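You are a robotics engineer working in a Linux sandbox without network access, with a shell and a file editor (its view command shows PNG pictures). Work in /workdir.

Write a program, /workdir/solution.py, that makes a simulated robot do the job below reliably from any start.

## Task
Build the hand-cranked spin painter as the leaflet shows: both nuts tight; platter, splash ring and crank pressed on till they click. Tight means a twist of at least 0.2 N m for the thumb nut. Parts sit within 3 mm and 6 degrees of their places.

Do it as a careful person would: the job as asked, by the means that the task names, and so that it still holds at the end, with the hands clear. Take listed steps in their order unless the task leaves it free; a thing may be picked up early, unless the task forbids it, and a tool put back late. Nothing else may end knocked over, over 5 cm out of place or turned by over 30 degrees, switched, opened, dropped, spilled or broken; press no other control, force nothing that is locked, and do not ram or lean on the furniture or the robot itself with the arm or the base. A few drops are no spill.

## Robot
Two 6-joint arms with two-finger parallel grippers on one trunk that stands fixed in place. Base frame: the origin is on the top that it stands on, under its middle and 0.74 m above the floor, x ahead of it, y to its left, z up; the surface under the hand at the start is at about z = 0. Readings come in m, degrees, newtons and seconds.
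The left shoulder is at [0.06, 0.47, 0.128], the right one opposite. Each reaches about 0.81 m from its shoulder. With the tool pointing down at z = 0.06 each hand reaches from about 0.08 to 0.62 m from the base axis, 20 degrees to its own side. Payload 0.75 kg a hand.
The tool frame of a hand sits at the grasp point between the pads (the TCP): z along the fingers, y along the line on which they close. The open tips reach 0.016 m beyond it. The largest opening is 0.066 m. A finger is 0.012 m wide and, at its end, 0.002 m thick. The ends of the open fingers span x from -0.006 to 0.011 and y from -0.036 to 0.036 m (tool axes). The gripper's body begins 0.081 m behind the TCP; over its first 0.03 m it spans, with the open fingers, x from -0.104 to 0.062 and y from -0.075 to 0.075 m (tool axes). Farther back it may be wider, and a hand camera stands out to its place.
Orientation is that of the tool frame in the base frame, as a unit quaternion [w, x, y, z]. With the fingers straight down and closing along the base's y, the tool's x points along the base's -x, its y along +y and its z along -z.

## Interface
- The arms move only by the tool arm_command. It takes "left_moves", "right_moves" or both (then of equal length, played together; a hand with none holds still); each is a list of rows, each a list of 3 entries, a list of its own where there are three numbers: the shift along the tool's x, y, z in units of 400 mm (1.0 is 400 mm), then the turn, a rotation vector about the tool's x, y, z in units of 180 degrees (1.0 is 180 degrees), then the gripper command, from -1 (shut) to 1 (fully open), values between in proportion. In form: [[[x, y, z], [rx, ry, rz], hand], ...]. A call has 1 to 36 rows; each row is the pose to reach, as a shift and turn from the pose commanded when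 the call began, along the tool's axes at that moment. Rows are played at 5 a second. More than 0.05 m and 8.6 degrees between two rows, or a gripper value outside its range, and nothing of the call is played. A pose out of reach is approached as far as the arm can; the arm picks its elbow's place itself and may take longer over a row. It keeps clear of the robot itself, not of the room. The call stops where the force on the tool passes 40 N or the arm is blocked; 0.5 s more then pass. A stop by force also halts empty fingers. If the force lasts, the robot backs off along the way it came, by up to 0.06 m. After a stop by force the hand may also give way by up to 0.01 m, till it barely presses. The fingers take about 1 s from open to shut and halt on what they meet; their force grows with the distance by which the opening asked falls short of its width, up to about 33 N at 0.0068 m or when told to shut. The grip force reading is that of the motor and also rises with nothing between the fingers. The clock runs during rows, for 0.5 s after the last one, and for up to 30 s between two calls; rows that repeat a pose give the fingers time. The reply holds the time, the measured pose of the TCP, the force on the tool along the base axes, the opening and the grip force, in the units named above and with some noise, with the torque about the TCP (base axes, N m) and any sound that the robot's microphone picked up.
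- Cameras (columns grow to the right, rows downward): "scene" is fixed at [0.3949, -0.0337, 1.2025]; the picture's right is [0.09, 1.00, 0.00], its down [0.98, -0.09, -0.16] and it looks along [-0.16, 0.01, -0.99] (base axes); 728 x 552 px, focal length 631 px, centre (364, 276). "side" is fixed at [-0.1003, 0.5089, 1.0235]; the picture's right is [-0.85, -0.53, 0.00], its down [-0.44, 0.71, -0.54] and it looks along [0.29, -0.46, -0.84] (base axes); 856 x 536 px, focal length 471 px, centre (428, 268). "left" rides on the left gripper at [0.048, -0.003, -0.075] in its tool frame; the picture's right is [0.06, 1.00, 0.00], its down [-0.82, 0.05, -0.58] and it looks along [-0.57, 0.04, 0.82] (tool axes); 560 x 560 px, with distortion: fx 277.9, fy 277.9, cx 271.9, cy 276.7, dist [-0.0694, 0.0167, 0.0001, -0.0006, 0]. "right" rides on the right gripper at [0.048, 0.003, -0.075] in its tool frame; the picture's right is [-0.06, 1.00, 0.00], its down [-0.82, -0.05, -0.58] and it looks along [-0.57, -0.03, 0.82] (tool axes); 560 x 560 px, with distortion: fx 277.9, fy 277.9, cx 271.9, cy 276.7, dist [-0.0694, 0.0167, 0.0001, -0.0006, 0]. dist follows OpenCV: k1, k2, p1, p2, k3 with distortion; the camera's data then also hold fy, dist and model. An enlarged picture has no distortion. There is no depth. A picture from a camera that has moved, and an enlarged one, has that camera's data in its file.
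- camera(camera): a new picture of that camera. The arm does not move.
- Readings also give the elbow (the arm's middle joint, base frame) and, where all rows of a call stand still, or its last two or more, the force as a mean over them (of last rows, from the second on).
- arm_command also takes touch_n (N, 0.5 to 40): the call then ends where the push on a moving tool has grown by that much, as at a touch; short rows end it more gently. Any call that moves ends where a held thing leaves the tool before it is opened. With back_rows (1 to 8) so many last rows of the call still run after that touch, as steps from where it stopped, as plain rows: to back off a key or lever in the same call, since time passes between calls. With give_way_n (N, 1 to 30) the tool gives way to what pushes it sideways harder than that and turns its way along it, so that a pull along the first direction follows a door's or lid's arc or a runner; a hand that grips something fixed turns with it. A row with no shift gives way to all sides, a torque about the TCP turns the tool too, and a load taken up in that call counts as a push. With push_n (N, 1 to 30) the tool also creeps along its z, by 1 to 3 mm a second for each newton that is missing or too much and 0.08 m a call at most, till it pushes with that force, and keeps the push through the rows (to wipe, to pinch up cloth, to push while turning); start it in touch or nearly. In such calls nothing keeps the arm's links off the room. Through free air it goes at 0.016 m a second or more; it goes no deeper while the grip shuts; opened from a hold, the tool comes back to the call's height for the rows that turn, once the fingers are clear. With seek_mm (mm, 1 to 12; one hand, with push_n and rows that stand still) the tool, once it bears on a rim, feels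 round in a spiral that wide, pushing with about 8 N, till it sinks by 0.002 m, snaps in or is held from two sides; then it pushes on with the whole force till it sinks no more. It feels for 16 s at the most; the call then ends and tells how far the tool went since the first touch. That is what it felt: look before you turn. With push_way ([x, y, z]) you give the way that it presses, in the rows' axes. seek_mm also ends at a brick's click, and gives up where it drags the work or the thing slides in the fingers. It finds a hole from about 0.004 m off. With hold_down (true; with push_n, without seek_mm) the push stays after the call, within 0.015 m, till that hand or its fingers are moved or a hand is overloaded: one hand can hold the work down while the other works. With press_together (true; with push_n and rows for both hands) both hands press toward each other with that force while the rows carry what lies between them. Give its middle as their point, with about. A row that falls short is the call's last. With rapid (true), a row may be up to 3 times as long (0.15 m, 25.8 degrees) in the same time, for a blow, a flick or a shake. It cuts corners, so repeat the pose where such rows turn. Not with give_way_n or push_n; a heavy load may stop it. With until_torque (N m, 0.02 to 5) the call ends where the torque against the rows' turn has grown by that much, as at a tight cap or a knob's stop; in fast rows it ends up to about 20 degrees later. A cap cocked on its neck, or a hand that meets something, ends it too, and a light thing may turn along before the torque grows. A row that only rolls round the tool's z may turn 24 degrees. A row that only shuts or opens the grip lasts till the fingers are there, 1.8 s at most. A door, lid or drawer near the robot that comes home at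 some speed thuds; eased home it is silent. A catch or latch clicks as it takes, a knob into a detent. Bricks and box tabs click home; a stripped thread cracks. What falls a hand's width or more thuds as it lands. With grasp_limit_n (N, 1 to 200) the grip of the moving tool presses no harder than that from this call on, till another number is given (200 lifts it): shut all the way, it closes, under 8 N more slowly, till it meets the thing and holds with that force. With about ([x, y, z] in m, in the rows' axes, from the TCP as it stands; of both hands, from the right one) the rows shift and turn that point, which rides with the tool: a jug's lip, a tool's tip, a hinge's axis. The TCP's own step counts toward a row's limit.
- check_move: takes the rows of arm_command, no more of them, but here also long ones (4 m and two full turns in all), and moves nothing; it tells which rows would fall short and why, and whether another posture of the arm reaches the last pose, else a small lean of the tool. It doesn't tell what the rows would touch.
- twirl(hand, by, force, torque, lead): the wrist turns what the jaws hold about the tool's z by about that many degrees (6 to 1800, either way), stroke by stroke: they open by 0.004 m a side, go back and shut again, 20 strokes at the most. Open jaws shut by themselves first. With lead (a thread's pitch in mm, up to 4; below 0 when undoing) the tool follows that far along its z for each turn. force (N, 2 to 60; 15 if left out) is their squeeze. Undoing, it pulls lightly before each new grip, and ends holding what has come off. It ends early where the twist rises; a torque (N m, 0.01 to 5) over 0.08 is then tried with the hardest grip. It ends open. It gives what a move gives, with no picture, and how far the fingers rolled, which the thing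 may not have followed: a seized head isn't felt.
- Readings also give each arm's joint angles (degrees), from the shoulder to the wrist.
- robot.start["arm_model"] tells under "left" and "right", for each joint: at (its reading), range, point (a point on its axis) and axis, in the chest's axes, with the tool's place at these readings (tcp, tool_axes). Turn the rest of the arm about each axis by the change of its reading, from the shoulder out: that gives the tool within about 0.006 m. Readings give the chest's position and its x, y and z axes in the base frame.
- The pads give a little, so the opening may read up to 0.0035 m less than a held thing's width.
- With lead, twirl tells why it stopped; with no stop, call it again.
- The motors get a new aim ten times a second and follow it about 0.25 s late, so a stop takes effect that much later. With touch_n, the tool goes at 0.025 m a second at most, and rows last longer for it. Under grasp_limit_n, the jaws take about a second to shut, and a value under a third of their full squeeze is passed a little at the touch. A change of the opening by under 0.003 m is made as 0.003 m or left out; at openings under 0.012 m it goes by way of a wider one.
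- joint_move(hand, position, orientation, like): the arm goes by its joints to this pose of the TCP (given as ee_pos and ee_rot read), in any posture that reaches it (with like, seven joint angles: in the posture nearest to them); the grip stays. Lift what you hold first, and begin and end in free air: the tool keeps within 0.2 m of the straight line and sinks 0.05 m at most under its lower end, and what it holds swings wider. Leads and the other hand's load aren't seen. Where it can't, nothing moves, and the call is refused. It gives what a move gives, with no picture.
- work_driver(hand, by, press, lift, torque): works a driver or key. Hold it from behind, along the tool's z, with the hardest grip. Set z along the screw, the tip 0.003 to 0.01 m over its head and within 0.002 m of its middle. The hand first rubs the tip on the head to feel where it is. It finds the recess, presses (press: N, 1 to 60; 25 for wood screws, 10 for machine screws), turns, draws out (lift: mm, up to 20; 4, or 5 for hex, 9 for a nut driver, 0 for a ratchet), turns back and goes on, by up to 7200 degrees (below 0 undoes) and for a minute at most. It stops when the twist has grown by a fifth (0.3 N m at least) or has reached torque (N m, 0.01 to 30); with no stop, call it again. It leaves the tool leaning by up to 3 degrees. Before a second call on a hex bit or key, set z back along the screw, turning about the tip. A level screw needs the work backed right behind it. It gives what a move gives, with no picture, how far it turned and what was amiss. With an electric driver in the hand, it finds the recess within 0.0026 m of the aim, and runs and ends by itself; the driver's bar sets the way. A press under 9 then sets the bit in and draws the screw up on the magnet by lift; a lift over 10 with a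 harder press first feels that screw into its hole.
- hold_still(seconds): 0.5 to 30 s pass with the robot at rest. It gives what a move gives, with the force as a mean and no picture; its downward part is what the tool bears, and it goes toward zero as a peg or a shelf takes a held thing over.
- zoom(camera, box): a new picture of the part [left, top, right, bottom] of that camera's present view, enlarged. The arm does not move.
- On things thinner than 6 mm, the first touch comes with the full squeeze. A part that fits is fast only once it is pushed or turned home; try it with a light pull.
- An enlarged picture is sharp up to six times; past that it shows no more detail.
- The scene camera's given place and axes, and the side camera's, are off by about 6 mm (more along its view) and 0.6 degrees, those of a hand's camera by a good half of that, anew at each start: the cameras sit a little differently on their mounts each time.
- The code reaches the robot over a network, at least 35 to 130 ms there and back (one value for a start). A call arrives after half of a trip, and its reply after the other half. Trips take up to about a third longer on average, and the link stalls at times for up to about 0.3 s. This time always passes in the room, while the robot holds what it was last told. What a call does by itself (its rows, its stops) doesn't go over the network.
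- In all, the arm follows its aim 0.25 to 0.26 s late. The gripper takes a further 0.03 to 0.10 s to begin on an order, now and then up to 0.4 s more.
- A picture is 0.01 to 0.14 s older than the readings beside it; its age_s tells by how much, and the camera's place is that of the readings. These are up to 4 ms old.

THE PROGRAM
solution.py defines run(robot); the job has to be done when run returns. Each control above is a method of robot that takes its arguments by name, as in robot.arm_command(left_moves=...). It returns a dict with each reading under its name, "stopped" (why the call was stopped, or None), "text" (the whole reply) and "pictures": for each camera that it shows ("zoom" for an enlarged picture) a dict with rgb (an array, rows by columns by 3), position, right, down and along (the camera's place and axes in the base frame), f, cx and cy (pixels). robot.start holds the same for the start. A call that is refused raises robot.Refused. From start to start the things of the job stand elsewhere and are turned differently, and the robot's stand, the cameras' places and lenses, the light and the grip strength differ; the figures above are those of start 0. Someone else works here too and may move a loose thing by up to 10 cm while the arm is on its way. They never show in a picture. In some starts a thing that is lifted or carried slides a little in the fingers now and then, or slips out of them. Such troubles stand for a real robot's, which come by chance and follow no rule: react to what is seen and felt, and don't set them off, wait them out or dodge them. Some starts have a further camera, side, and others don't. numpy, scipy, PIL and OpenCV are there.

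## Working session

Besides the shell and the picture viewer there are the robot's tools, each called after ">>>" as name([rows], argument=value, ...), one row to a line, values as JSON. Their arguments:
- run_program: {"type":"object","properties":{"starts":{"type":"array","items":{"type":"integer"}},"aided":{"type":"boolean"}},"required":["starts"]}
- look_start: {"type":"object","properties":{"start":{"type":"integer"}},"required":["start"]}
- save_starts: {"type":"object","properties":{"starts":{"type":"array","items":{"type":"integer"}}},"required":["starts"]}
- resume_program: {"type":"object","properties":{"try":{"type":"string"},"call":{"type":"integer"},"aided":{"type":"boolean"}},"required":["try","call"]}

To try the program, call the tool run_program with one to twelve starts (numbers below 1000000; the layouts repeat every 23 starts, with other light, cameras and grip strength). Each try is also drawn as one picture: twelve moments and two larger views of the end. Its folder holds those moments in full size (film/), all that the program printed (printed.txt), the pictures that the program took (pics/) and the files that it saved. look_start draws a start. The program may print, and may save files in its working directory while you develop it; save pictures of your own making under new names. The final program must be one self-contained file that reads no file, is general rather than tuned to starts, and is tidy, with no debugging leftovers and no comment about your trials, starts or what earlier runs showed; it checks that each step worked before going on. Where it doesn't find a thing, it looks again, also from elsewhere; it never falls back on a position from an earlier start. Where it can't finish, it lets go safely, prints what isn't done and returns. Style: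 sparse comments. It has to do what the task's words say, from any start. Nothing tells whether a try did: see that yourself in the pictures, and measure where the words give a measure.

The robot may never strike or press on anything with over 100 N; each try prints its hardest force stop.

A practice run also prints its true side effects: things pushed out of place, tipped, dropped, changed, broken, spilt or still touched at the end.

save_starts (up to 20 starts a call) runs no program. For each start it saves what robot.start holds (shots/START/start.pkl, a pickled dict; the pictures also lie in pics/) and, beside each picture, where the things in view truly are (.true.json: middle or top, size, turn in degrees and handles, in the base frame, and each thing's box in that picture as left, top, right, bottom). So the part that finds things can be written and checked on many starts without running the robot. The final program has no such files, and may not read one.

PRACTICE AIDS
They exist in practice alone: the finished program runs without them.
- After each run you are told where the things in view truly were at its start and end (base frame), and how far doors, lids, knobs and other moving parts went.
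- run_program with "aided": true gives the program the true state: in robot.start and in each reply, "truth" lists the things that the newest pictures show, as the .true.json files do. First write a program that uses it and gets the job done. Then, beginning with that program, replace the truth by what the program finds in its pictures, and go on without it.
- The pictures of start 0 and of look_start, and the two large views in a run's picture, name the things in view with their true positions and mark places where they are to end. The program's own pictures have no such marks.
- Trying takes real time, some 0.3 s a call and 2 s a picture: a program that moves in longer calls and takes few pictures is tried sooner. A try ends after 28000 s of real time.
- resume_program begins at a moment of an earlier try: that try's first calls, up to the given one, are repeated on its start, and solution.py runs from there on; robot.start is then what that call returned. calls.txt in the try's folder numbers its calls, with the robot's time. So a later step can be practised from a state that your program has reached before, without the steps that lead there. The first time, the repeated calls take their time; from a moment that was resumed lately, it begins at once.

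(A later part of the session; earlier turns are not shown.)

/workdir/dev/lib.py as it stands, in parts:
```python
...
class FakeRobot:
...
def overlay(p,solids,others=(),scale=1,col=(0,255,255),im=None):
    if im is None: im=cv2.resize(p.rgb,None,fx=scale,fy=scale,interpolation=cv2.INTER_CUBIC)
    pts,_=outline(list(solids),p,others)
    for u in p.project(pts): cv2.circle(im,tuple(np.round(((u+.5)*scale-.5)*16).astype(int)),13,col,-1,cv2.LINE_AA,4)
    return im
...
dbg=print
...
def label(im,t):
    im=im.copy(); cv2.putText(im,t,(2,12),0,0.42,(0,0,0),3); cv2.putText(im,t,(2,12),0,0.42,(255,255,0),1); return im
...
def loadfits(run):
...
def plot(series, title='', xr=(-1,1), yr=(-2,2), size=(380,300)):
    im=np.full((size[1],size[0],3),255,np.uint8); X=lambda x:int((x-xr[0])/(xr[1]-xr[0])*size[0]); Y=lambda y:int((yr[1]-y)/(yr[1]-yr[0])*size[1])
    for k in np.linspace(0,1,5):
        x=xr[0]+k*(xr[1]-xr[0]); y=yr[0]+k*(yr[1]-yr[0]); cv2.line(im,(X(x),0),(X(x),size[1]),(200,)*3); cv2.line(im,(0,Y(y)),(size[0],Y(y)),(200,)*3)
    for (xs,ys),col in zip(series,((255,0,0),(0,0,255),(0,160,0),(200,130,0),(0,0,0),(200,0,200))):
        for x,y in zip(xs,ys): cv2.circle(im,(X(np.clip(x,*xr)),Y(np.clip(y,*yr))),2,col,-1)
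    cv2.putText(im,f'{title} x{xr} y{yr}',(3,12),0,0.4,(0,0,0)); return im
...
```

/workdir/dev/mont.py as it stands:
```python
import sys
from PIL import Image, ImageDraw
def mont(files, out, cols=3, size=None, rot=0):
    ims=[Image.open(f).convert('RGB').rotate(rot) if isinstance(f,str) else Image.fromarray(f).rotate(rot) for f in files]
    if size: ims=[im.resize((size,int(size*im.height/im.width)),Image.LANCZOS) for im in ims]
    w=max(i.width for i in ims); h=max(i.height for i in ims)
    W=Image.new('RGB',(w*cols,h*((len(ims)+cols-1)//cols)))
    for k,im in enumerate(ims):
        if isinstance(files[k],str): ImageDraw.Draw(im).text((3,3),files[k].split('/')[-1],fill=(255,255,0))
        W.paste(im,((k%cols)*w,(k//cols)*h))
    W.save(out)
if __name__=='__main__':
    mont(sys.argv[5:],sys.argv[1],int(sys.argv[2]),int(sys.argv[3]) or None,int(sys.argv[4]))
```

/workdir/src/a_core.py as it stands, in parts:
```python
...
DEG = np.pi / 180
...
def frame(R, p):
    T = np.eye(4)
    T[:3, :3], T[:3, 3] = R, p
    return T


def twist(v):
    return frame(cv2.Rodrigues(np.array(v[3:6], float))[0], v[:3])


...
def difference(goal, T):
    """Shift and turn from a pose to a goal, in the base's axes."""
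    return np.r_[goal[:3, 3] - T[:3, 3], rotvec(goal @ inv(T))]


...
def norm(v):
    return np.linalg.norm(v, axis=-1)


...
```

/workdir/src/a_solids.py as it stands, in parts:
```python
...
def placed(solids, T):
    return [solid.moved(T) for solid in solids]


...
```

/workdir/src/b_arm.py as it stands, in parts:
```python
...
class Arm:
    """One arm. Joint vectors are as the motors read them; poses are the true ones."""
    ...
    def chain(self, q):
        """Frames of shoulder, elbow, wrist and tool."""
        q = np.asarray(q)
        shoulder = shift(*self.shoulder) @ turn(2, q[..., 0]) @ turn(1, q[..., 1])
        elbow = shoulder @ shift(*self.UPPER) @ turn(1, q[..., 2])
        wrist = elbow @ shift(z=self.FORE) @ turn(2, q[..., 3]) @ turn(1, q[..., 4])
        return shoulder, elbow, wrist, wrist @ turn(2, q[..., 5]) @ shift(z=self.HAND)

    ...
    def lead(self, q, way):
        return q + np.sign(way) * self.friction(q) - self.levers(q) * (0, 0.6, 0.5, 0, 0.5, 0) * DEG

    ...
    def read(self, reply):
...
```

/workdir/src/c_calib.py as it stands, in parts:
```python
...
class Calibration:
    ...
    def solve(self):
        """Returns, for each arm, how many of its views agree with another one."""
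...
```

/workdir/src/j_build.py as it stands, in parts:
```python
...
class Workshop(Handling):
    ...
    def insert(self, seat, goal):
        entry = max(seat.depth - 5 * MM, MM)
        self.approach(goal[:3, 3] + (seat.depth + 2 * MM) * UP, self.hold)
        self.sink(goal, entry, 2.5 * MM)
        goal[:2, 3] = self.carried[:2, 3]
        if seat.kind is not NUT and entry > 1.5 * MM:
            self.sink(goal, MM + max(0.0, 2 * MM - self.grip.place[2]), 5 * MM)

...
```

```bash
cd /workdir/runs; for s in 0 5 6; do echo == $s; grep "PROBE\|sunk\|sight (" 027_start$s/dbg.txt | cut -c6-190 | sed 's/PROBE //; s/ q \[.*\] F/ F/' | head -36; done
```

```text
== 0
sight (0.09 0.28 0.00 | 0.00 0.00 0.00) 0.86
sight    at [-0.41  4.36 27.55] base [-0.28 -0.07] 0.75 6dof [-0.44 -0.06  0.35] [ 0.06 -0.19 -0.04] 0.76 F [-9.87 -0.09 -2.2 ]
out      at [ 5.48  4.03 28.05] base [-0.25 -0.02] 0.70 6dof [-0.4   0.    0.59] [ 0.06 -0.16 -0.07] 0.74 F [-12.21  -0.34  -1.5 ]
in       at [-0.16  4.06 20.82] base [-0.38  0.1 ] 0.74 6dof [-0.51  0.1   0.28] [ 0.04 -0.17 -0.04] 0.74 F [13.88  0.36  0.1 ]
in       at [-5.9   4.12 29.21] base [-0.33  0.16] 0.73 6dof [-0.48  0.17  0.34] [ 0.05 -0.15 -0.03] 0.74 F [12.18  0.11  0.7 ]
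out      at [-1.54  3.33 33.44] base [-0.39  0.17] 0.72 6dof [-0.57  0.18  0.45] [ 0.07 -0.19 -0.07] 0.74 F [-11.45   0.22  -1.1 ]
left     at [-0.22  6.18 27.12] base [-0.09  0.58] 0.75 6dof [-0.22  0.61  0.32] [ 0.04 -0.21 -0.01] 0.77 F [-11.04  -0.33  -2.1 ]
right    at [ 0.16  3.21 29.  ] base [-0.39  0.13] 0.72 6dof [-0.55  0.13  0.38] [ 0.06 -0.21 -0.02] 0.74 F [-8.7  -0.13 -2.4 ]
right    at [-0.53 -0.74 23.43] base [-0.31  0.01] 0.74 6dof [-0.42  0.01  0.24] [ 0.03 -0.18 -0.04] 0.76 F [9.23 1.11 1.6 ]
left     at [-0.98  5.56 25.92] base [-0.    0.23] 0.72 6dof [-0.19  0.25  0.58] [ 0.06 -0.22 -0.03] 0.75 F [-7.53 -0.77 -1.2 ]
up       at [-0.29  6.35 39.21] base [-0.2   0.15] 0.71 6dof [-0.36  0.17  0.39] [ 0.02 -0.17 -0.05] 0.72 F [-9.84 -0.14 -2.1 ]
down     at [-0.98  2.47 27.41] base [-0.41  0.06] 0.74 6dof [-0.5   0.06  0.23] [ 0.06 -0.16 -0.04] 0.74 F [10.12 -0.02  1.4 ]
down     at [-0.45  5.17 17.33] base [-0.48  0.26] 0.72 6dof [-0.58  0.29  0.27] [ 0.01 -0.18 -0.05] 0.74 F [ 6.57 -1.11  0.8 ]
up       at [-0.18  5.59 27.53] base [-0.18  0.32] 0.71 6dof [-0.41  0.36  0.64] [ 0.05 -0.18 -0.04] 0.75 F [-10.95  -0.62  -2.  ]
carried  at [-0.7   3.81 24.72] base [-0.2   0.08] 0.73 6dof [-0.31  0.07  0.3 ] [ 0.09 -0.24 -0.06] 0.74 F [-12.11  -0.29  -2.3 ]
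glide    at [ 3.24 -6.   16.27] base [-0.3   0.23] 0.78 6dof [-0.35  0.18  0.21] [ 0.07 -0.22 -0.08] 0.79 F [ 0.98 -0.08  1.4 ]
glide    at [-0.21  1.3   7.23] base [-0.24 -0.03] 0.69 6dof [-0.28 -0.05  0.26] [ 0.14 -0.31 -0.04] 0.73 F [ 6.77 -0.38  1.1 ]
glide    at [ 1.31 -0.6   9.55] base [-0.43 -0.11] 0.71 6dof [-0.48 -0.15  0.33] [ 0.17 -0.32 -0.1 ] 0.76 F [-11.32   0.41  -1.3 ]
glide    at [ 2.   -1.12  7.54] base [-0.21  0.31] 0.73 6dof [-0.24  0.27  0.09] [ 0.12 -0.31 -0.05] 0.75 F [-10.12   0.91  -1.6 ]
glide    at [-0.31 -0.68  1.93] base [-0.57 -0.15] 0.70 6dof [-0.52 -0.2  -0.2 ] [ 0.15 -0.34 -0.06] 0.71 F [11.04 -1.14  0.2 ]
glide    at [ 1.56 -0.8  13.63] base [-0.51  0.12] 0.71 6dof [-0.54  0.1   0.1 ] [ 0.14 -0.25 -0.06] 0.72 F [-9.65  0.44 -1.  ]
glide    at [ 2.81 -0.76 12.63] base [-0.17  0.13] 0.69 6dof [-0.23  0.12  0.46] [ 0.11 -0.22 -0.04] 0.72 F [ 6.71 -0.49  0.9 ]
glide    at [ 0.44 -0.65  5.64] base [-0.32  0.06] 0.68 6dof [-0.31  0.01  0.26] [ 0.2  -0.38 -0.09] 0.74 F [11.    0.22  0.9 ]
glide    at [-0.34 -0.69  2.83] base [-0.48  0.3 ] 0.71 6dof [-0.49  0.26  0.19] [ 0.18 -0.35 -0.06] 0.74 F [7.65 0.15 1.4 ]
glide    at [-0.22  0.06  1.51] base [-0.28  0.13] 0.70 6dof [-0.31  0.1   0.16] [ 0.14 -0.34 -0.04] 0.74 F [10.97 -0.01  1.  ]
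glide    at [0.08 0.31 0.73] base [-0.4   0.01] 0.68 6dof [-0.42 -0.02  0.21] [ 0.17 -0.36 -0.04] 0.74 F [11.13 -0.81  2.4 ]
glide    at [0.61 0.32 0.73] base [-0.54 -0.04] 0.69 6dof [-0.57 -0.07  0.17] [ 0.15 -0.36 -0.05] 0.73 F [ 9.9  -0.59  4.6 ]
glide    at [0.55 0.37 0.74] base [-0.56 -0.01] 0.70 6dof [-0.6  -0.04  0.29] [ 0.15 -0.3  -0.06] 0.74 F [ 9.23 -0.5   4.9 ]
glide    at [0.58 0.31 0.73] base [-0.57  0.04] 0.72 6dof [-0.6   0.    0.19] [ 0.14 -0.33 -0.03] 0.76 F [9.14 0.42 6.3 ]
sunk 24.0 (-0.18 0.53 29.82 | 0.05 -0.08 0.46) 5.8 [2.5 8.8 6.3]
wiggle   at [0.58 0.17 0.13] base [-0.41  0.05] 0.70 6dof [-0.46  0.03  0.22] [ 0.1  -0.36 -0.05] 0.74 F [0.66 0.54 4.4 ]
glide    at [ 0.2   0.05 -0.87] base [-1.47  0.08] 0.65 6dof [-1.24 -0.04 -1.16] [ 0.12 -0.1  -0.06] 0.74 F [ 3.76 -1.16  4.1 ]
glide    at [-0.84 -0.19 -4.29] base [-0.55  0.05] 0.68 6dof [-0.6   0.02  0.26] [ 0.13 -0.35 -0.03] 0.73 F [ 5.57  0.07 10.4 ]
sunk 24.0 (0.18 -0.29 23.14 | -10.20 2.64 0.42) 1.0 [ 1.7  5.3 10.4]
sunk 1.0 (-0.42 -1.47 24.81 | -12.26 3.23 0.42) 26.0 [ 1.7  5.3 10.4]
wiggle   at [ -4.16  -0.24 -11.27] base [-1.47  0.43] 0.66 6dof [-1.55  0.42  0.3 ] [ 0.08 -0.35  0.05] 0.73 F [-6.99 -0.87 -1.1 ]
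== 5
sight (0.08 0.14 0.00 | 0.00 0.00 0.00) 0.86
sight    at [ 0.3  -0.34 26.35] base [-0.21  0.09] 0.67 6dof [-0.17  0.01 -0.29] [ 0.15 -0.01  0.06] 0.68 F [-8.28 -0.1  -1.4 ]
out      at [ 5.25 -0.14 24.92] base [ 0.04 -0.12] 0.68 6dof [ 0.06 -0.18 -0.19] [ 0.11 -0.02  0.05] 0.68 F [-7.95 -0.49 -0.8 ]
in       at [-0.01 -0.43 21.88] base [-0.31 -0.15] 0.69 6dof [-0.27 -0.21 -0.45] [ 0.11 -0.01  0.04] 0.70 F [ 7.75 -0.19  0.9 ]
in       at [-4.28 -0.21 27.67] base [-0.16 -0.15] 0.73 6dof [-0.14 -0.22 -0.08] [0.13 0.02 0.08] 0.73 F [ 7.55 -0.87 -0.2 ]
out      at [-0.86 -0.08 30.85] base [-0.05 -0.33] 0.69 6dof [-0.01 -0.42 -0.43] [ 0.13 -0.01  0.06] 0.70 F [-7.41 -0.42 -1.2 ]
left     at [ 1.35  6.45 25.51] base [-0.44 -0.05] 0.72 6dof [-0.4  -0.11 -0.32] [0.11 0.   0.22] 0.72 F [-7.72 -0.6  -0.5 ]
right    at [-0.26 -2.22 25.6 ] base [-0.15 -0.31] 0.68 6dof [-0.14 -0.37 -0.03] [ 0.13 -0.01  0.03] 0.68 F [-0.98  0.94 -0.5 ]
right    at [ 0.67 -5.98 25.71] base [-0.07 -0.18] 0.71 6dof [-0.04 -0.23 -0.41] [ 0.12 -0.07  0.08] 0.71 F [5.81 0.29 0.4 ]
left     at [ 0.67  0.93 25.86] base [-0.33 -0.46] 0.67 6dof [-0.31 -0.52 -0.16] [ 0.13 -0.03  0.06] 0.67 F [ 4.75 -0.14 -0.2 ]
up       at [ 1.75 -3.02 38.89] base [-0.26 -0.27] 0.68 6dof [-0.22 -0.34 -0.38] [ 0.16 -0.01  0.05] 0.70 F [-4.32 -0.46 -2.6 ]
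down     at [-0.3   0.41 25.26] base [-0.1  -0.12] 0.70 6dof [-0.09 -0.19 -0.2 ] [ 0.1  -0.03  0.05] 0.70 F [ 7.7  -0.11  0.7 ]
down     at [ 0.15 -0.46 14.52] base [-0.09 -0.21] 0.71 6dof [ 0.01 -0.27 -0.41] [ 0.16 -0.01  0.07] 0.71 F [5.14 0.21 0.7 ]
up       at [ 0.32 -0.49 27.05] base [ 0.16 -0.28] 0.69 6dof [ 0.17 -0.34 -0.14] [ 0.14 -0.05  0.07] 0.70 F [-5.67 -0.27 -0.6 ]
carried  at [-1.45  2.04 22.93] base [-0.35  0.18] 0.69 6dof [-0.33  0.13 -0.27] [ 0.1  -0.01  0.08] 0.70 F [ 1.49 -0.44  1.9 ]
glide    at [-1.14 -4.44  8.77] base [-0.2  -0.21] 0.74 6dof [-0.17 -0.29 -0.42] [ 0.17 -0.07  0.1 ] 0.76 F [1.27 0.6  2.2 ]
glide    at [0.04 0.62 5.87] base [-0.27 -0.33] 0.66 6dof [-0.29 -0.43 -0.49] [ 0.16 -0.08  0.11] 0.68 F [-7.32 -0.58 -0.6 ]
glide    at [ 0.65 -1.37  3.68] base [-0.07 -0.43] 0.69 6dof [-0.07 -0.53 -0.38] [ 0.21 -0.1   0.06] 0.71 F [-5.56  0.35 -0.1 ]
glide    at [0.34 0.41 2.58] base [-0.34 -0.29] 0.65 6dof [-0.37 -0.37 -0.31] [ 0.16 -0.09  0.12] 0.65 F [ 5.7  -0.41  0.2 ]
glide    at [0.18 0.75 1.07] base [-0.23 -0.39] 0.64 6dof [-0.23 -0.49 -0.54] [ 0.17 -0.09  0.08] 0.67 F [ 5.69 -0.19  1.4 ]
glide    at [0.1  0.9  0.43] base [-0.06 -0.37] 0.65 6dof [-0.07 -0.47 -0.2 ] [ 0.19 -0.08  0.1 ] 0.66 F [ 6.63 -0.25  4.9 ]
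sunk 24.0 (-0.73 0.51 29.44 | -0.47 0.23 0.22) 5.5 [3.4 5.7 4.9]
wiggle   at [-1.4  -0.42 -3.1 ] base [-0.2  -0.21] 0.64 6dof [-0.18 -0.27 -0.27] [ 0.15 -0.01  0.07] 0.64 F [ 2.57 -0.53  1.9 ]
glide    at [-1.75 -0.11 -8.9 ] base [-0.33 -0.13] 0.63 6dof [-0.31 -0.18 -0.25] [ 0.08 -0.01  0.06] 0.63 F [-0.79 -1.68  1.9 ]
sunk 24.0 (-0.78 -1.61 20.15 | -1.18 0.60 0.13) -3.6 [ 1.1 -1.5  1.9]
glide    at [ -1.25   0.08 -13.41] base [-0.42 -0.09] 0.67 6dof [-0.43 -0.1  -0.24] [ 0.04 -0.01  0.12] 0.67 F [-7.73 -1.49  0.2 ]
glide    at [ -1.21   0.19 -17.13] base [-0.35 -0.22] 0.66 6dof [-0.35 -0.23 -0.04] [0.04 0.01 0.11] 0.67 F [ 2.69 -1.38  1.3 ]
glide    at [ -1.08  -0.04 -22.13] base [-0.2  -0.05] 0.69 6dof [-0.19 -0.05  0.14] [0.04 0.   0.07] 0.69 F [-4.76 -2.14  0.6 ]
glide    at [ -1.51  -0.11 -27.05] base [-0.51 -0.18] 0.67 6dof [-0.51 -0.18 -0.03] [ 0.02 -0.02  0.07] 0.67 F [ 5.83 -1.49  2.  ]
glide    at [ -1.58   0.07 -28.15] base [-0.33 -0.28] 0.66 6dof [-0.34 -0.27  0.05] [ 0.02 -0.02  0.1 ] 0.66 F [ 6.23 -0.36  0.6 ]
sunk 1.0 (-0.01 0.24 0.83 | -1.48 0.49 0.18) 0.1 [3.3 5.3 0.6]
released at [-2.61  2.62 18.69] base [-0.23 -0.07] 0.68 6dof [-0.21 -0.14  0.  ] [0.17 0.06 0.03] 0.69 F [-0.45 -0.01 -2.6 ]
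sight (0.18 0.09 0.00 | 0.00 0.00 -0.00) 0.86
sight    at [ 0.5  -0.41 20.76] base [-0.    0.06] 0.72 6dof [ 0.01  0.01 -0.04] [ 0.15  0.03 -0.04] 0.73 F [6.86 0.12 0.  ]
== 6
sight (0.11 0.03 0.00 | 0.00 0.00 -0.00) 0.88
sight    at [ 2.9   3.98 28.18] base [-0.03  0.03] 0.75 6dof [ 0.01  0.01 -0.2 ] [0.08 0.06 0.02] 0.75 F [-10.19  -0.74  -1.5 ]
out      at [ 8.02  4.09 27.63] base [-0.08 -0.21] 0.75 6dof [-0.05 -0.24 -0.15] [0.08 0.05 0.01] 0.75 F [-10.68   0.47  -1.1 ]
in       at [ 1.55  4.19 22.61] base [-0.23 -0.1 ] 0.74 6dof [-0.21 -0.13 -0.14] [0.12 0.02 0.05] 0.74 F [12.11  0.01  0.7 ]
in       at [-2.69  4.1  28.52] base [-0.06 -0.17] 0.71 6dof [ 0.01 -0.23 -0.36] [ 0.09 -0.03  0.05] 0.72 F [12.33  0.54 -0.4 ]
out      at [ 0.87  4.07 34.17] base [-0.19  0.07] 0.71 6dof [-0.13  0.05 -0.21] [0.08 0.1  0.01] 0.72 F [-11.     0.44  -1.6 ]
left     at [ 4.21  5.   29.55] base [ 0.04 -0.24] 0.75 6dof [ 0.07 -0.26 -0.26] [0.04 0.02 0.04] 0.75 F [-11.47  -0.49  -2.5 ]
right    at [ 2.75  5.19 25.3 ] base [ 0.12 -0.28] 0.73 6dof [ 0.16 -0.31 -0.18] [0.09 0.05 0.03] 0.73 F [10.58  1.09  2.  ]
right    at [ 3.96 -1.81 31.52] base [-0.31 -0.1 ] 0.70 6dof [-0.25 -0.13 -0.47] [0.11 0.04 0.03] 0.71 F [-9.39 -0.4  -2.5 ]
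left     at [ 2.01  4.07 24.11] base [-0.15 -0.1 ] 0.74 6dof [-0.11 -0.12 -0.21] [0.04 0.06 0.  ] 0.74 F [10.82  0.25  0.9 ]
up       at [ 2.9   4.6  39.68] base [-0.09  0.  ] 0.72 6dof [-0.07 -0.03 -0.07] [0.08 0.05 0.01] 0.72 F [-7.7  -0.47 -1.3 ]
down     at [ 1.67  4.49 25.01] base [-0.13 -0.16] 0.73 6dof [-0.08 -0.19 -0.18] [0.09 0.09 0.03] 0.74 F [11.56  0.55  1.3 ]
down     at [ 3.78  2.96 17.56] base [-0.28  0.07] 0.72 6dof [-0.24  0.03 -0.38] [0.09 0.01 0.04] 0.73 F [6.46 0.08 1.9 ]
up       at [ 4.27  3.03 32.76] base [-0.18 -0.14] 0.74 6dof [-0.14 -0.17 -0.17] [ 0.06  0.08 -0.01] 0.74 F [-10.02   0.93  -0.9 ]
carried  at [-0.68  7.84 25.5 ] base [-0.1  -0.06] 0.76 6dof [-0.06 -0.08 -0.12] [0.04 0.06 0.01] 0.76 F [ 0.5  -0.44  1.7 ]
glide    at [-0.6  -8.1   9.68] base [ 0.09 -0.35] 0.78 6dof [ 0.18 -0.37 -0.64] [ 0.15 -0.06 -0.01] 0.80 F [1.99 0.44 3.3 ]
glide    at [ 0.33 -0.88  4.25] base [-0.26  0.23] 0.74 6dof [-0.22  0.18 -0.56] [ 0.07 -0.07  0.24] 0.74 F [ 1.68 -0.37  1.9 ]
glide    at [-0.88 -0.3   0.96] base [-0.04 -0.23] 0.72 6dof [-0.01 -0.27 -0.23] [ 0.11 -0.08  0.21] 0.73 F [2.03 0.86 2.4 ]
glide    at [ 3.51 -1.1  15.45] base [-0.21  0.01] 0.71 6dof [-0.18  0.   -0.42] [0.05 0.05 0.2 ] 0.72 F [-10.73  -0.33  -1.  ]
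glide    at [ 1.72 -1.3   9.37] base [-0.41  0.06] 0.73 6dof [-0.36  0.   -0.61] [ 0.07 -0.08  0.18] 0.74 F [9.98 0.56 0.7 ]
glide    at [-0.34 -1.49  3.22] base [-0.05 -0.08] 0.72 6dof [-0.02 -0.13 -0.5 ] [ 0.04 -0.12  0.18] 0.73 F [12.57  0.36  0.8 ]
glide    at [-0.63 -0.2   0.32] base [-0.06  0.03] 0.70 6dof [-0.05 -0.02 -0.24] [ 0.11 -0.11  0.2 ] 0.71 F [11.7  -0.69  0.9 ]
glide    at [ 3.61 -0.7  20.75] base [-0.14  0.16] 0.73 6dof [-0.1   0.15 -0.37] [0.03 0.02 0.2 ] 0.73 F [-10.89   0.04  -1.7 ]
glide    at [ 3.23 -0.77 15.56] base [0.05 0.  ] 0.68 6dof [ 0.11 -0.03 -0.61] [-0.    0.02  0.21] 0.69 F [7.07 1.27 2.6 ]
glide    at [-1.05 -1.11  1.64] base [-0.08 -0.04] 0.69 6dof [-0.04 -0.1  -0.53] [ 0.1  -0.09  0.17] 0.71 F [12.66  0.39  0.8 ]
glide    at [ 1.28 -1.09  1.98] base [-0.18 -0.1 ] 0.70 6dof [-0.13 -0.16 -0.61] [ 0.06 -0.11  0.19] 0.72 F [-2.97 -0.94  0.2 ]
glide    at [-0.86  0.58 -1.52] base [-0.17  0.04] 0.70 6dof [-0.16  0.   -0.12] [ 0.14 -0.03  0.18] 0.71 F [12.78 -1.99 -0.9 ]
glide    at [-0.46  0.72 -3.64] base [-0.28  0.14] 0.69 6dof [-0.25  0.12 -0.17] [0.13 0.14 0.15] 0.70 F [8.26 0.23 0.4 ]
glide    at [-0.52  0.34 -5.81] base [-0.1  -0.14] 0.69 6dof [-0.09 -0.14 -0.03] [0.1  0.04 0.17] 0.69 F [8.08 0.15 1.4 ]
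sunk 24.0 (-0.54 -0.39 23.30 | -0.73 0.45 0.50) -0.6 [3.  7.5 1.4]
glide    at [ -0.68   0.49 -11.12] base [-0.23  0.14] 0.67 6dof [-0.2   0.14 -0.17] [0.08 0.11 0.19] 0.68 F [7.3 0.7 1.1]
glide    at [ -0.27   0.6  -14.93] base [-0.21 -0.09] 0.69 6dof [-0.19 -0.1  -0.14] [0.   0.01 0.22] 0.70 F [6.48 0.34 1.2 ]
glide    at [ -0.14   0.44 -18.04] base [-0.32  0.29] 0.70 6dof [-0.28  0.27 -0.23] [-0.03  0.02  0.22] 0.71 F [2.25 0.84 2.3 ]
glide    at [ -0.71   0.6  -24.34] base [-0.3  -0.12] 0.73 6dof [-0.26 -0.14 -0.18] [0.04 0.02 0.15] 0.75 F [5.93 0.88 1.8 ]
glide    at [ -0.57   0.81 -28.35] base [-0.18  0.1 ] 0.76 6dof [-0.2   0.13  0.15] [-0.05  0.07  0.13] 0.76 F [4.52 1.37 4.6 ]
sunk 1.0 (-0.46 0.16 0.69 | 0.26 0.36 0.58) -0.2 [0.5 4.7 4.6]
```

```bash
cd /workdir/dev; cat g1.py | head -60; cat > w3.py <<'E'
from lib import *
ims=[]
for run in ('027_start5','027_start0'):
    A=loadfits(run); S=[f for f in A if f['by'][0]=='sight'][0]; Fs=[f for f in A if f['by'][0]=='feel']
    sel=[S]+([Fs[-3],Fs[-2]] if run[-1]=='5' else [Fs[1],Fs[2]]) if run[-1]=='0' else [S]+Fs[2:4]
    for f in sel:
        p=f['picture']; sc=520/p.rgb.shape[1]
        im=overlay(p,placed(S['solids'],S['out'][0]),(),sc,(255,0,255))
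        if f is not S: im=overlay(p,placed(f['solids'],f['out'][0]),(),sc,im=im)
        ims.append(label(im,'%s call %d %.2f'%(run,p.call,f['out'][1])))
mont(ims,'/workdir/v/f.png',3)
E
python w3.py
```

```text
import sys; sys.path.insert(0,'/workdir/dev')
from lib import *
def steps(run):
    rb=FakeRobot('/workdir/runs/'+run); arms={s:Arm(rb,s) for s in ('left','right')}; out=[]; last={}
    tags={int(l.split()[0]):l.split()[1] for l in open(f'/workdir/runs/{run}/dbg.txt') if l[:4].strip().isdigit() and len(l.split())>1 and l.split()[1] in('approach','lower')}
    for i,(n,kw,r) in enumerate(rb.log):
        if n in('camera','zoom','check_move'): continue
        for s,a in arms.items():
            a.read(r); F=a.chain(a.q+a.PROBES)[-1]; J=np.array([difference(T,F[0]) for T in F[1:]]).T/1e-5
            tau=-J.T@np.r_[r[s+'_force'],r[s+'_ft_torque']]
            if s in last and s+'_moves' in kw and tags.get(i+1)=='approach':
                D=twist(np.r_[np.array(kw[s+'_moves'][-1][0])*0.4,0,0,0]); d=np.linalg.solve(J,np.r_[F[0][:3,:3]@D[:3,3],0,0,0])
                out.append(dict(side=s,call=i+1,q=a.q.copy(),dq=a.q-last[s][0],tau=tau,tau0=last[s][1],daim=d,J=J,held=r[s+'_grasp_force']>4))
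            last[s]=(a.q.copy(),tau)
    return out,arms
if __name__=='__main__':
  import matplotlib; matplotlib.use('Agg'); import matplotlib.pyplot as plt
  fig,ax=plt.subplots(3,4,figsize=(16,11))
  for r,run in enumerate(('025_start1','025_start5','024_start4')):
    S,arms=steps(run); a=arms['left']
    for c,j in enumerate((0,1,2,4)):
        for side,col in (('left','r'),('right','b')):
            s=[x for x in S if x['side']==side and not x['held']]
            ax[r,c].plot([np.clip(x['dq'][j]/DEG,-1,1) for x in s],[x['tau'][j]/(a.STIFFNESS[j]*a.friction(x['q'])[j]) for x in s],col+'.',ms=4)
        ax[r,c].set_title(f'{run} J{j+1}'); ax[r,c].grid()
  plt.tight_layout(); plt.savefig('/workdir/v/a.png',dpi=80)
```

View /workdir/v/f.png

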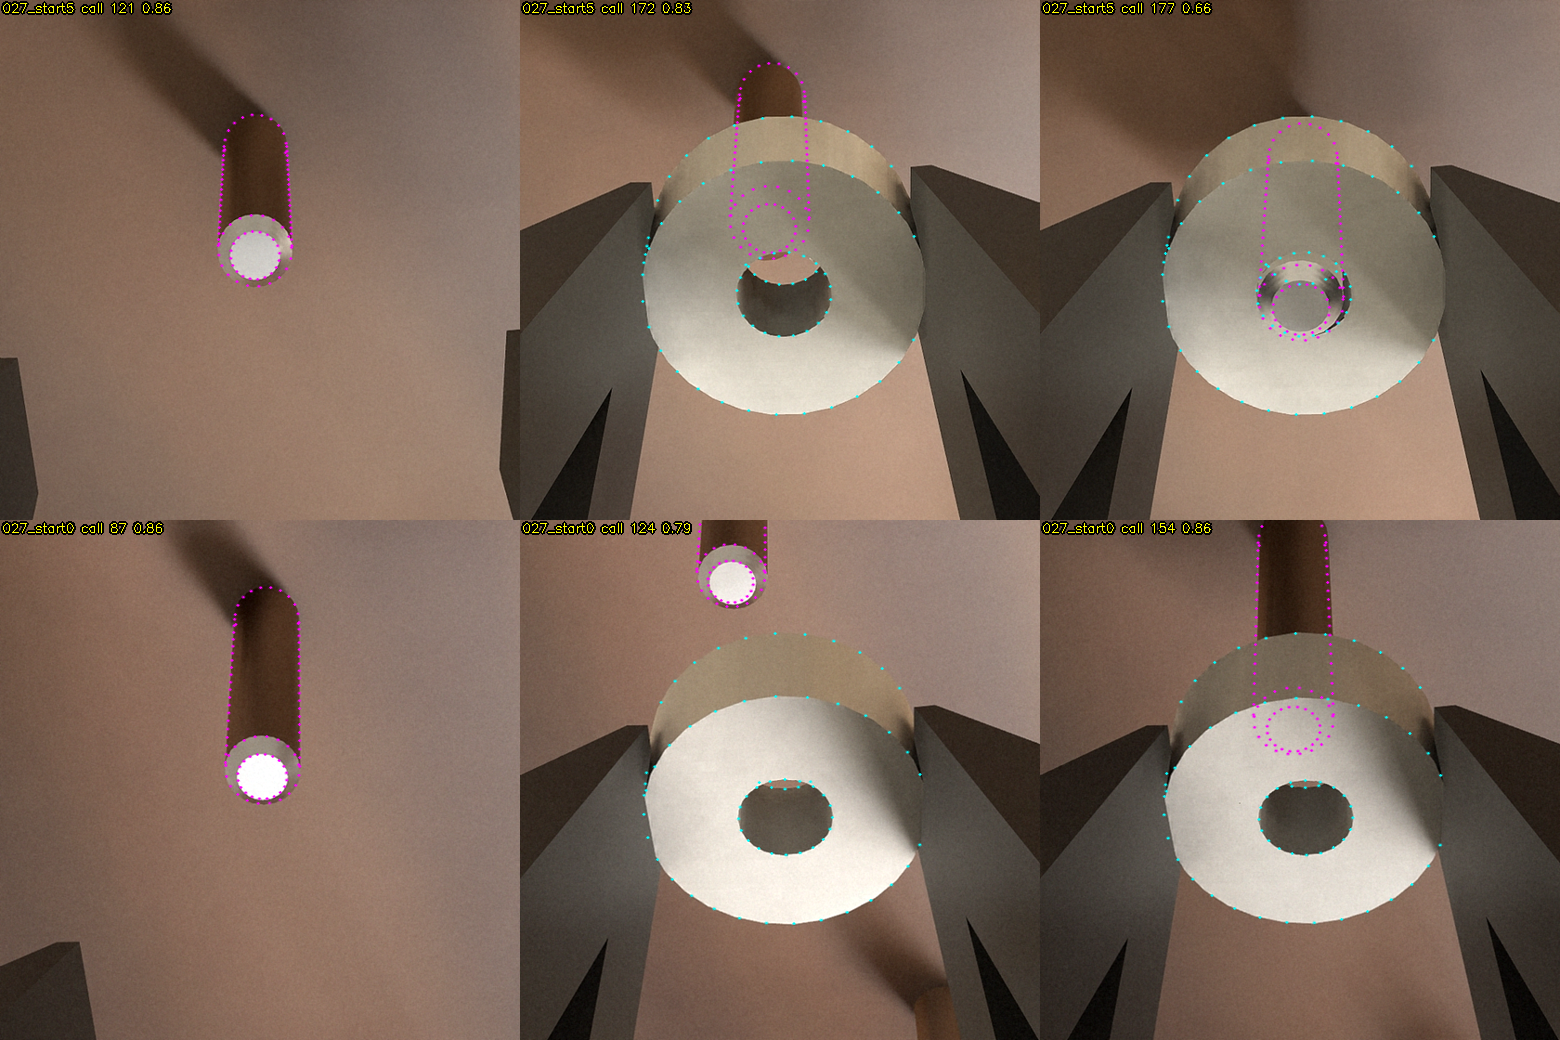

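```bash
cd /workdir/dev; cat > g2.py <<'E'
import sys; sys.path.insert(0,'/workdir/dev')
from lib import *
def steps(run):
    rb=FakeRobot('/workdir/runs/'+run); arms={s:Arm(rb,s) for s in ('left','right')}; out=[]
    aim={s:a.chain(a.q)[-1] for s,a in arms.items()}; ok={s:False for s in arms}; last={s:(a.q.copy(),a.q.copy(),None) for s,a in arms.items()}
    tags={}
    for l in open(f'/workdir/runs/{run}/dbg.txt'):
        if l[:4].strip().isdigit() and len(l.split())>1: tags.setdefault(int(l.split()[0]),l.split()[1])
    for i,(n,kw,r) in enumerate(rb.log):
        if n in('camera','zoom','check_move'): continue
        s=kw.get('hand') or ('left' if 'left_moves' in kw else 'right'); a=arms[s]; a.read(r); rows=0
        if n=='joint_move':
            w,x,y,z=kw['orientation']; aim[s]=frame(Rotation.from_quat([x,y,z,w]).as_matrix(),kw['position']); ok[s]=True; pure=False
        else:
            m=kw[s+'_moves'][-1]; rows=len(kw[s+'_moves']); aim[s]=aim[s]@twist(np.r_[np.array(m[0])*0.4,np.array(m[1])*np.pi]); pure=norm(np.array(m[1]))<1e-5
            if r['stopped']: ok[s]=False
        A=a.solve(aim[s]); F=a.chain(a.q+a.PROBES)[-1]; J=np.array([difference(T,F[0]) for T in F[1:]]).T/1e-5
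        tau=-J.T@np.r_[r[s+'_force'],r[s+'_ft_torque']]
        if ok[s]: out.append(dict(side=s,call=i+1,q=a.q.copy(),dq=a.q-last[s][0],aim=A,daim=A-last[s][1],tau=tau,J=J,held=r[s+'_grasp_force']>4,tag=tags.get(i+1),pure=pure,rows=rows,F=np.array(r[s+'_force'])))
        last[s]=(a.q.copy(),A,tau)
    return out,arms
if __name__=='__main__':
    ims=[]
    for run in sys.argv[1:]:
        S,arms=steps(run); a=arms['left']
        for j in (0,1,2,4):
            ser=[]
            for side in ('left','right'):
              for pure in (True,False):
                s=[x for x in S if x['side']==side and x['pure']==pure and x['tag'] not in('lower','wiggled') and x['F'][2]<4]
                ser.append(([x['dq'][j]/DEG for x in s],[(x['aim']-a.lead(x['q'],0))[j]/DEG for x in s]))
            ims.append(plot([ser[0],ser[2],ser[1],ser[3]],f'{run[4:]} J{j+1}',(-1,1),(-1.2,1.2),(390,330)))
    mont(ims,'/workdir/v/a.png',4)
E
python g2.py 026_start0 026_start5 027_start6
```

```text
(no output)
```

View /workdir/v/a.png

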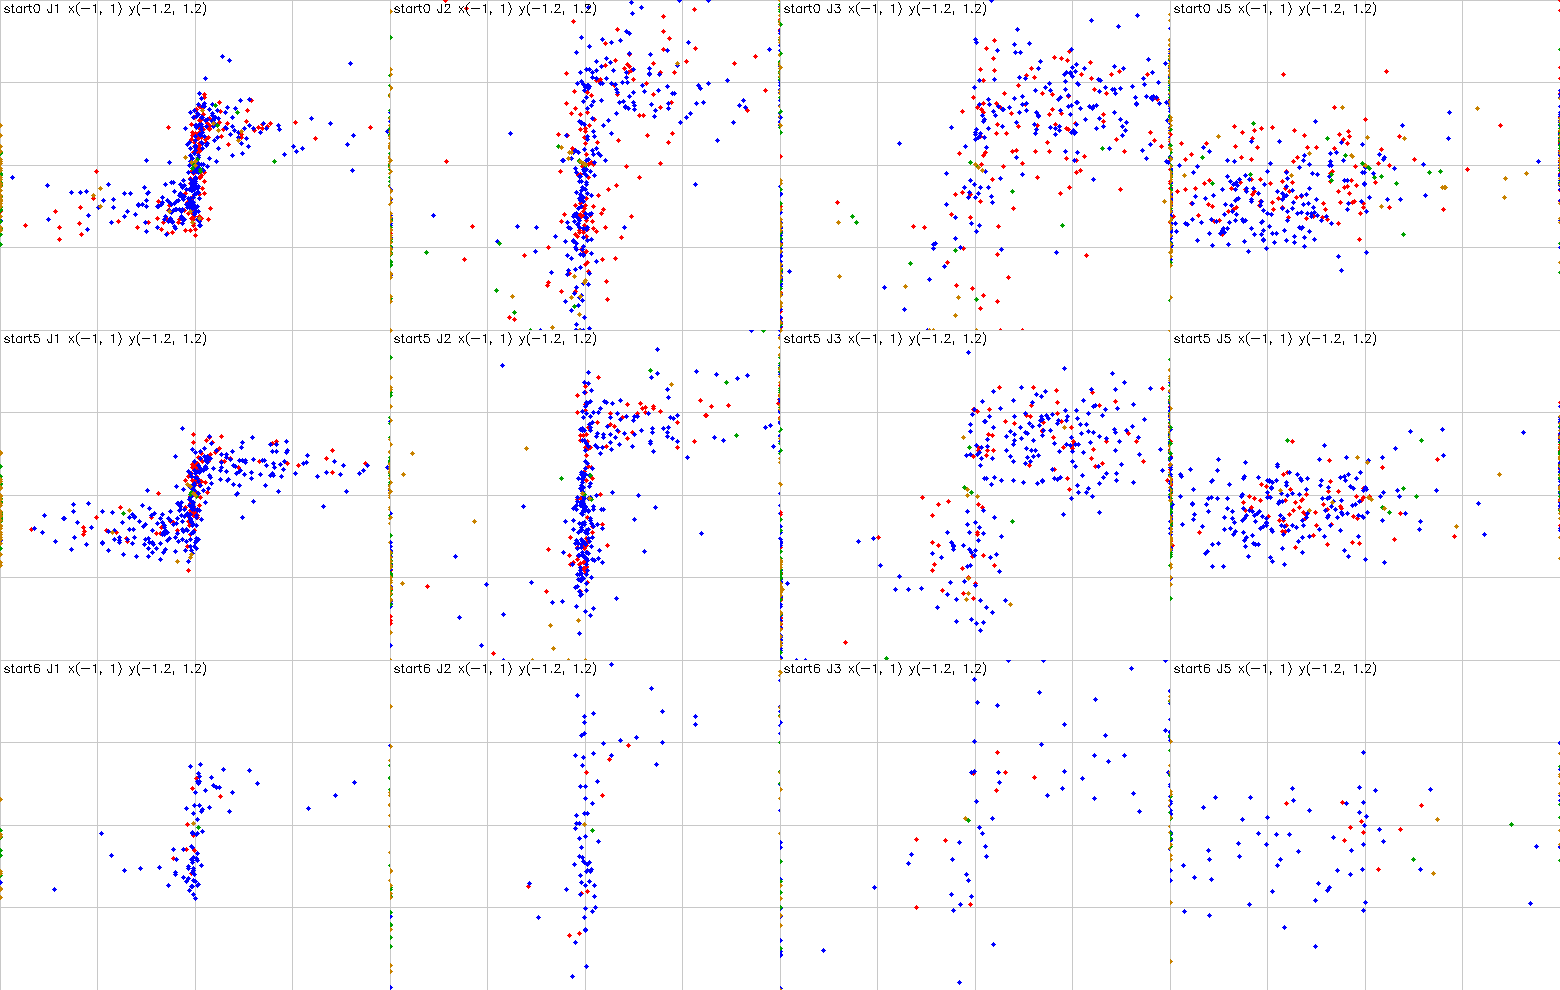

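```bash
cd /workdir; ls; ls src dev; wc -l src/*.py; cat dev/mk.py; cat dev/main.py
```

```text
dev
pics
runs
shots
solution.py
src
start0
v
dev:
an.py
ba.py
base0.py
c1.py
calrun.py
col.pkl
d1.py
d2.py
d3.py
devwrap.py
dims.py
e1.py
e10.py
e11.py
e12.py
e2.py
e3.py
e4.py
e5.py
e6.py
e7.py
e8.py
e9.py
ed.py
f1.py
f2.py
fitk.py
g1.py
g2.py
kin0.py
l1.py
l2.py
l3.py
lg.py
lib.py
m1.py
m2.py
main.py
mk.py
mont.py
names.py
q1.py
q2.py
q3.py
q4.py
q5.py
q6.py
r1.py
r2.py
r3.py
s.sh
stiff.py
t1.py
t2.py
t3.py
t4.py
t5.py
t6.py
tq.py
tune.py
u1.py
u2.py
u3.py
vf.py
w1.py
w2.py
w3.py
x1.py
x2.py
x3.py

src:
a_core.py
a_solids.py
b_arm.py
c_calib.py
d_fit.py
e_kinds.py
f_find.py
g_room.py
h_survey.py
i_hands.py
j_build.py
  152 src/a_core.py
  161 src/a_solids.py
  225 src/b_arm.py
   97 src/c_calib.py
   94 src/d_fit.py
  120 src/e_kinds.py
  140 src/f_find.py
  219 src/g_room.py
  165 src/h_survey.py
  164 src/i_hands.py
  254 src/j_build.py
 1791 total
"""mk.py [last] | mk.py last run first [main]"""
import sys, glob, base64
a=sys.argv[1:]; last=int(a[0]) if a else 18
head="STATE, CALL, FIRST, LAST = None, 0, 0, %d\n"%last
if len(a)>2:
    f=sorted(glob.glob(f'/workdir/runs/{a[1]}/ck_{a[2]}_*.pkl'))[0]; call=int(f[:-4].split('_')[-1])
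    head="STATE, CALL, FIRST, LAST = %r, %d, %d, %d\n"%(base64.b64encode(open(f,'rb').read()).decode(),call,int(a[2].rstrip('abc')),last); print('resume',a[1],'call',call)
import os; main=os.environ.get("M","main")
open('/workdir/solution.py','w').write(''.join(open(f).read() for f in sorted(glob.glob('/workdir/src/*.py')))+open('/workdir/dev/devwrap.py').read()+head+open(f'/workdir/dev/{main}.py').read())

def run(robot):
    robot = Recorder(robot); t = time.time(); k = -1
    try:
        if STATE:
            ws = loads(base64.b64decode(STATE)); robot.n = CALL
        else:
            ws = Workshop(robot); ws.prepare(); ws.part(BASE).fitted = True
            for p in ws.room.parts: dbg(p.kind.name, pose(p.T), round(p.score, 2))
        for k in range(FIRST, LAST):
            checkpoint(ws, k); dbg('==== seat', k, SEATS[k].kind.name, 'real', round(time.time() - t), 'clock', robot.t)
            ws.persist(SEATS[k])
        checkpoint(ws, LAST); ws.park(); ws.overview(); print('done')
    except Exception:
        dbg(traceback.format_exc()); print(k, traceback.format_exc()[-80:]); checkpoint(ws, 'x')
    finally:
        robot.save()
```

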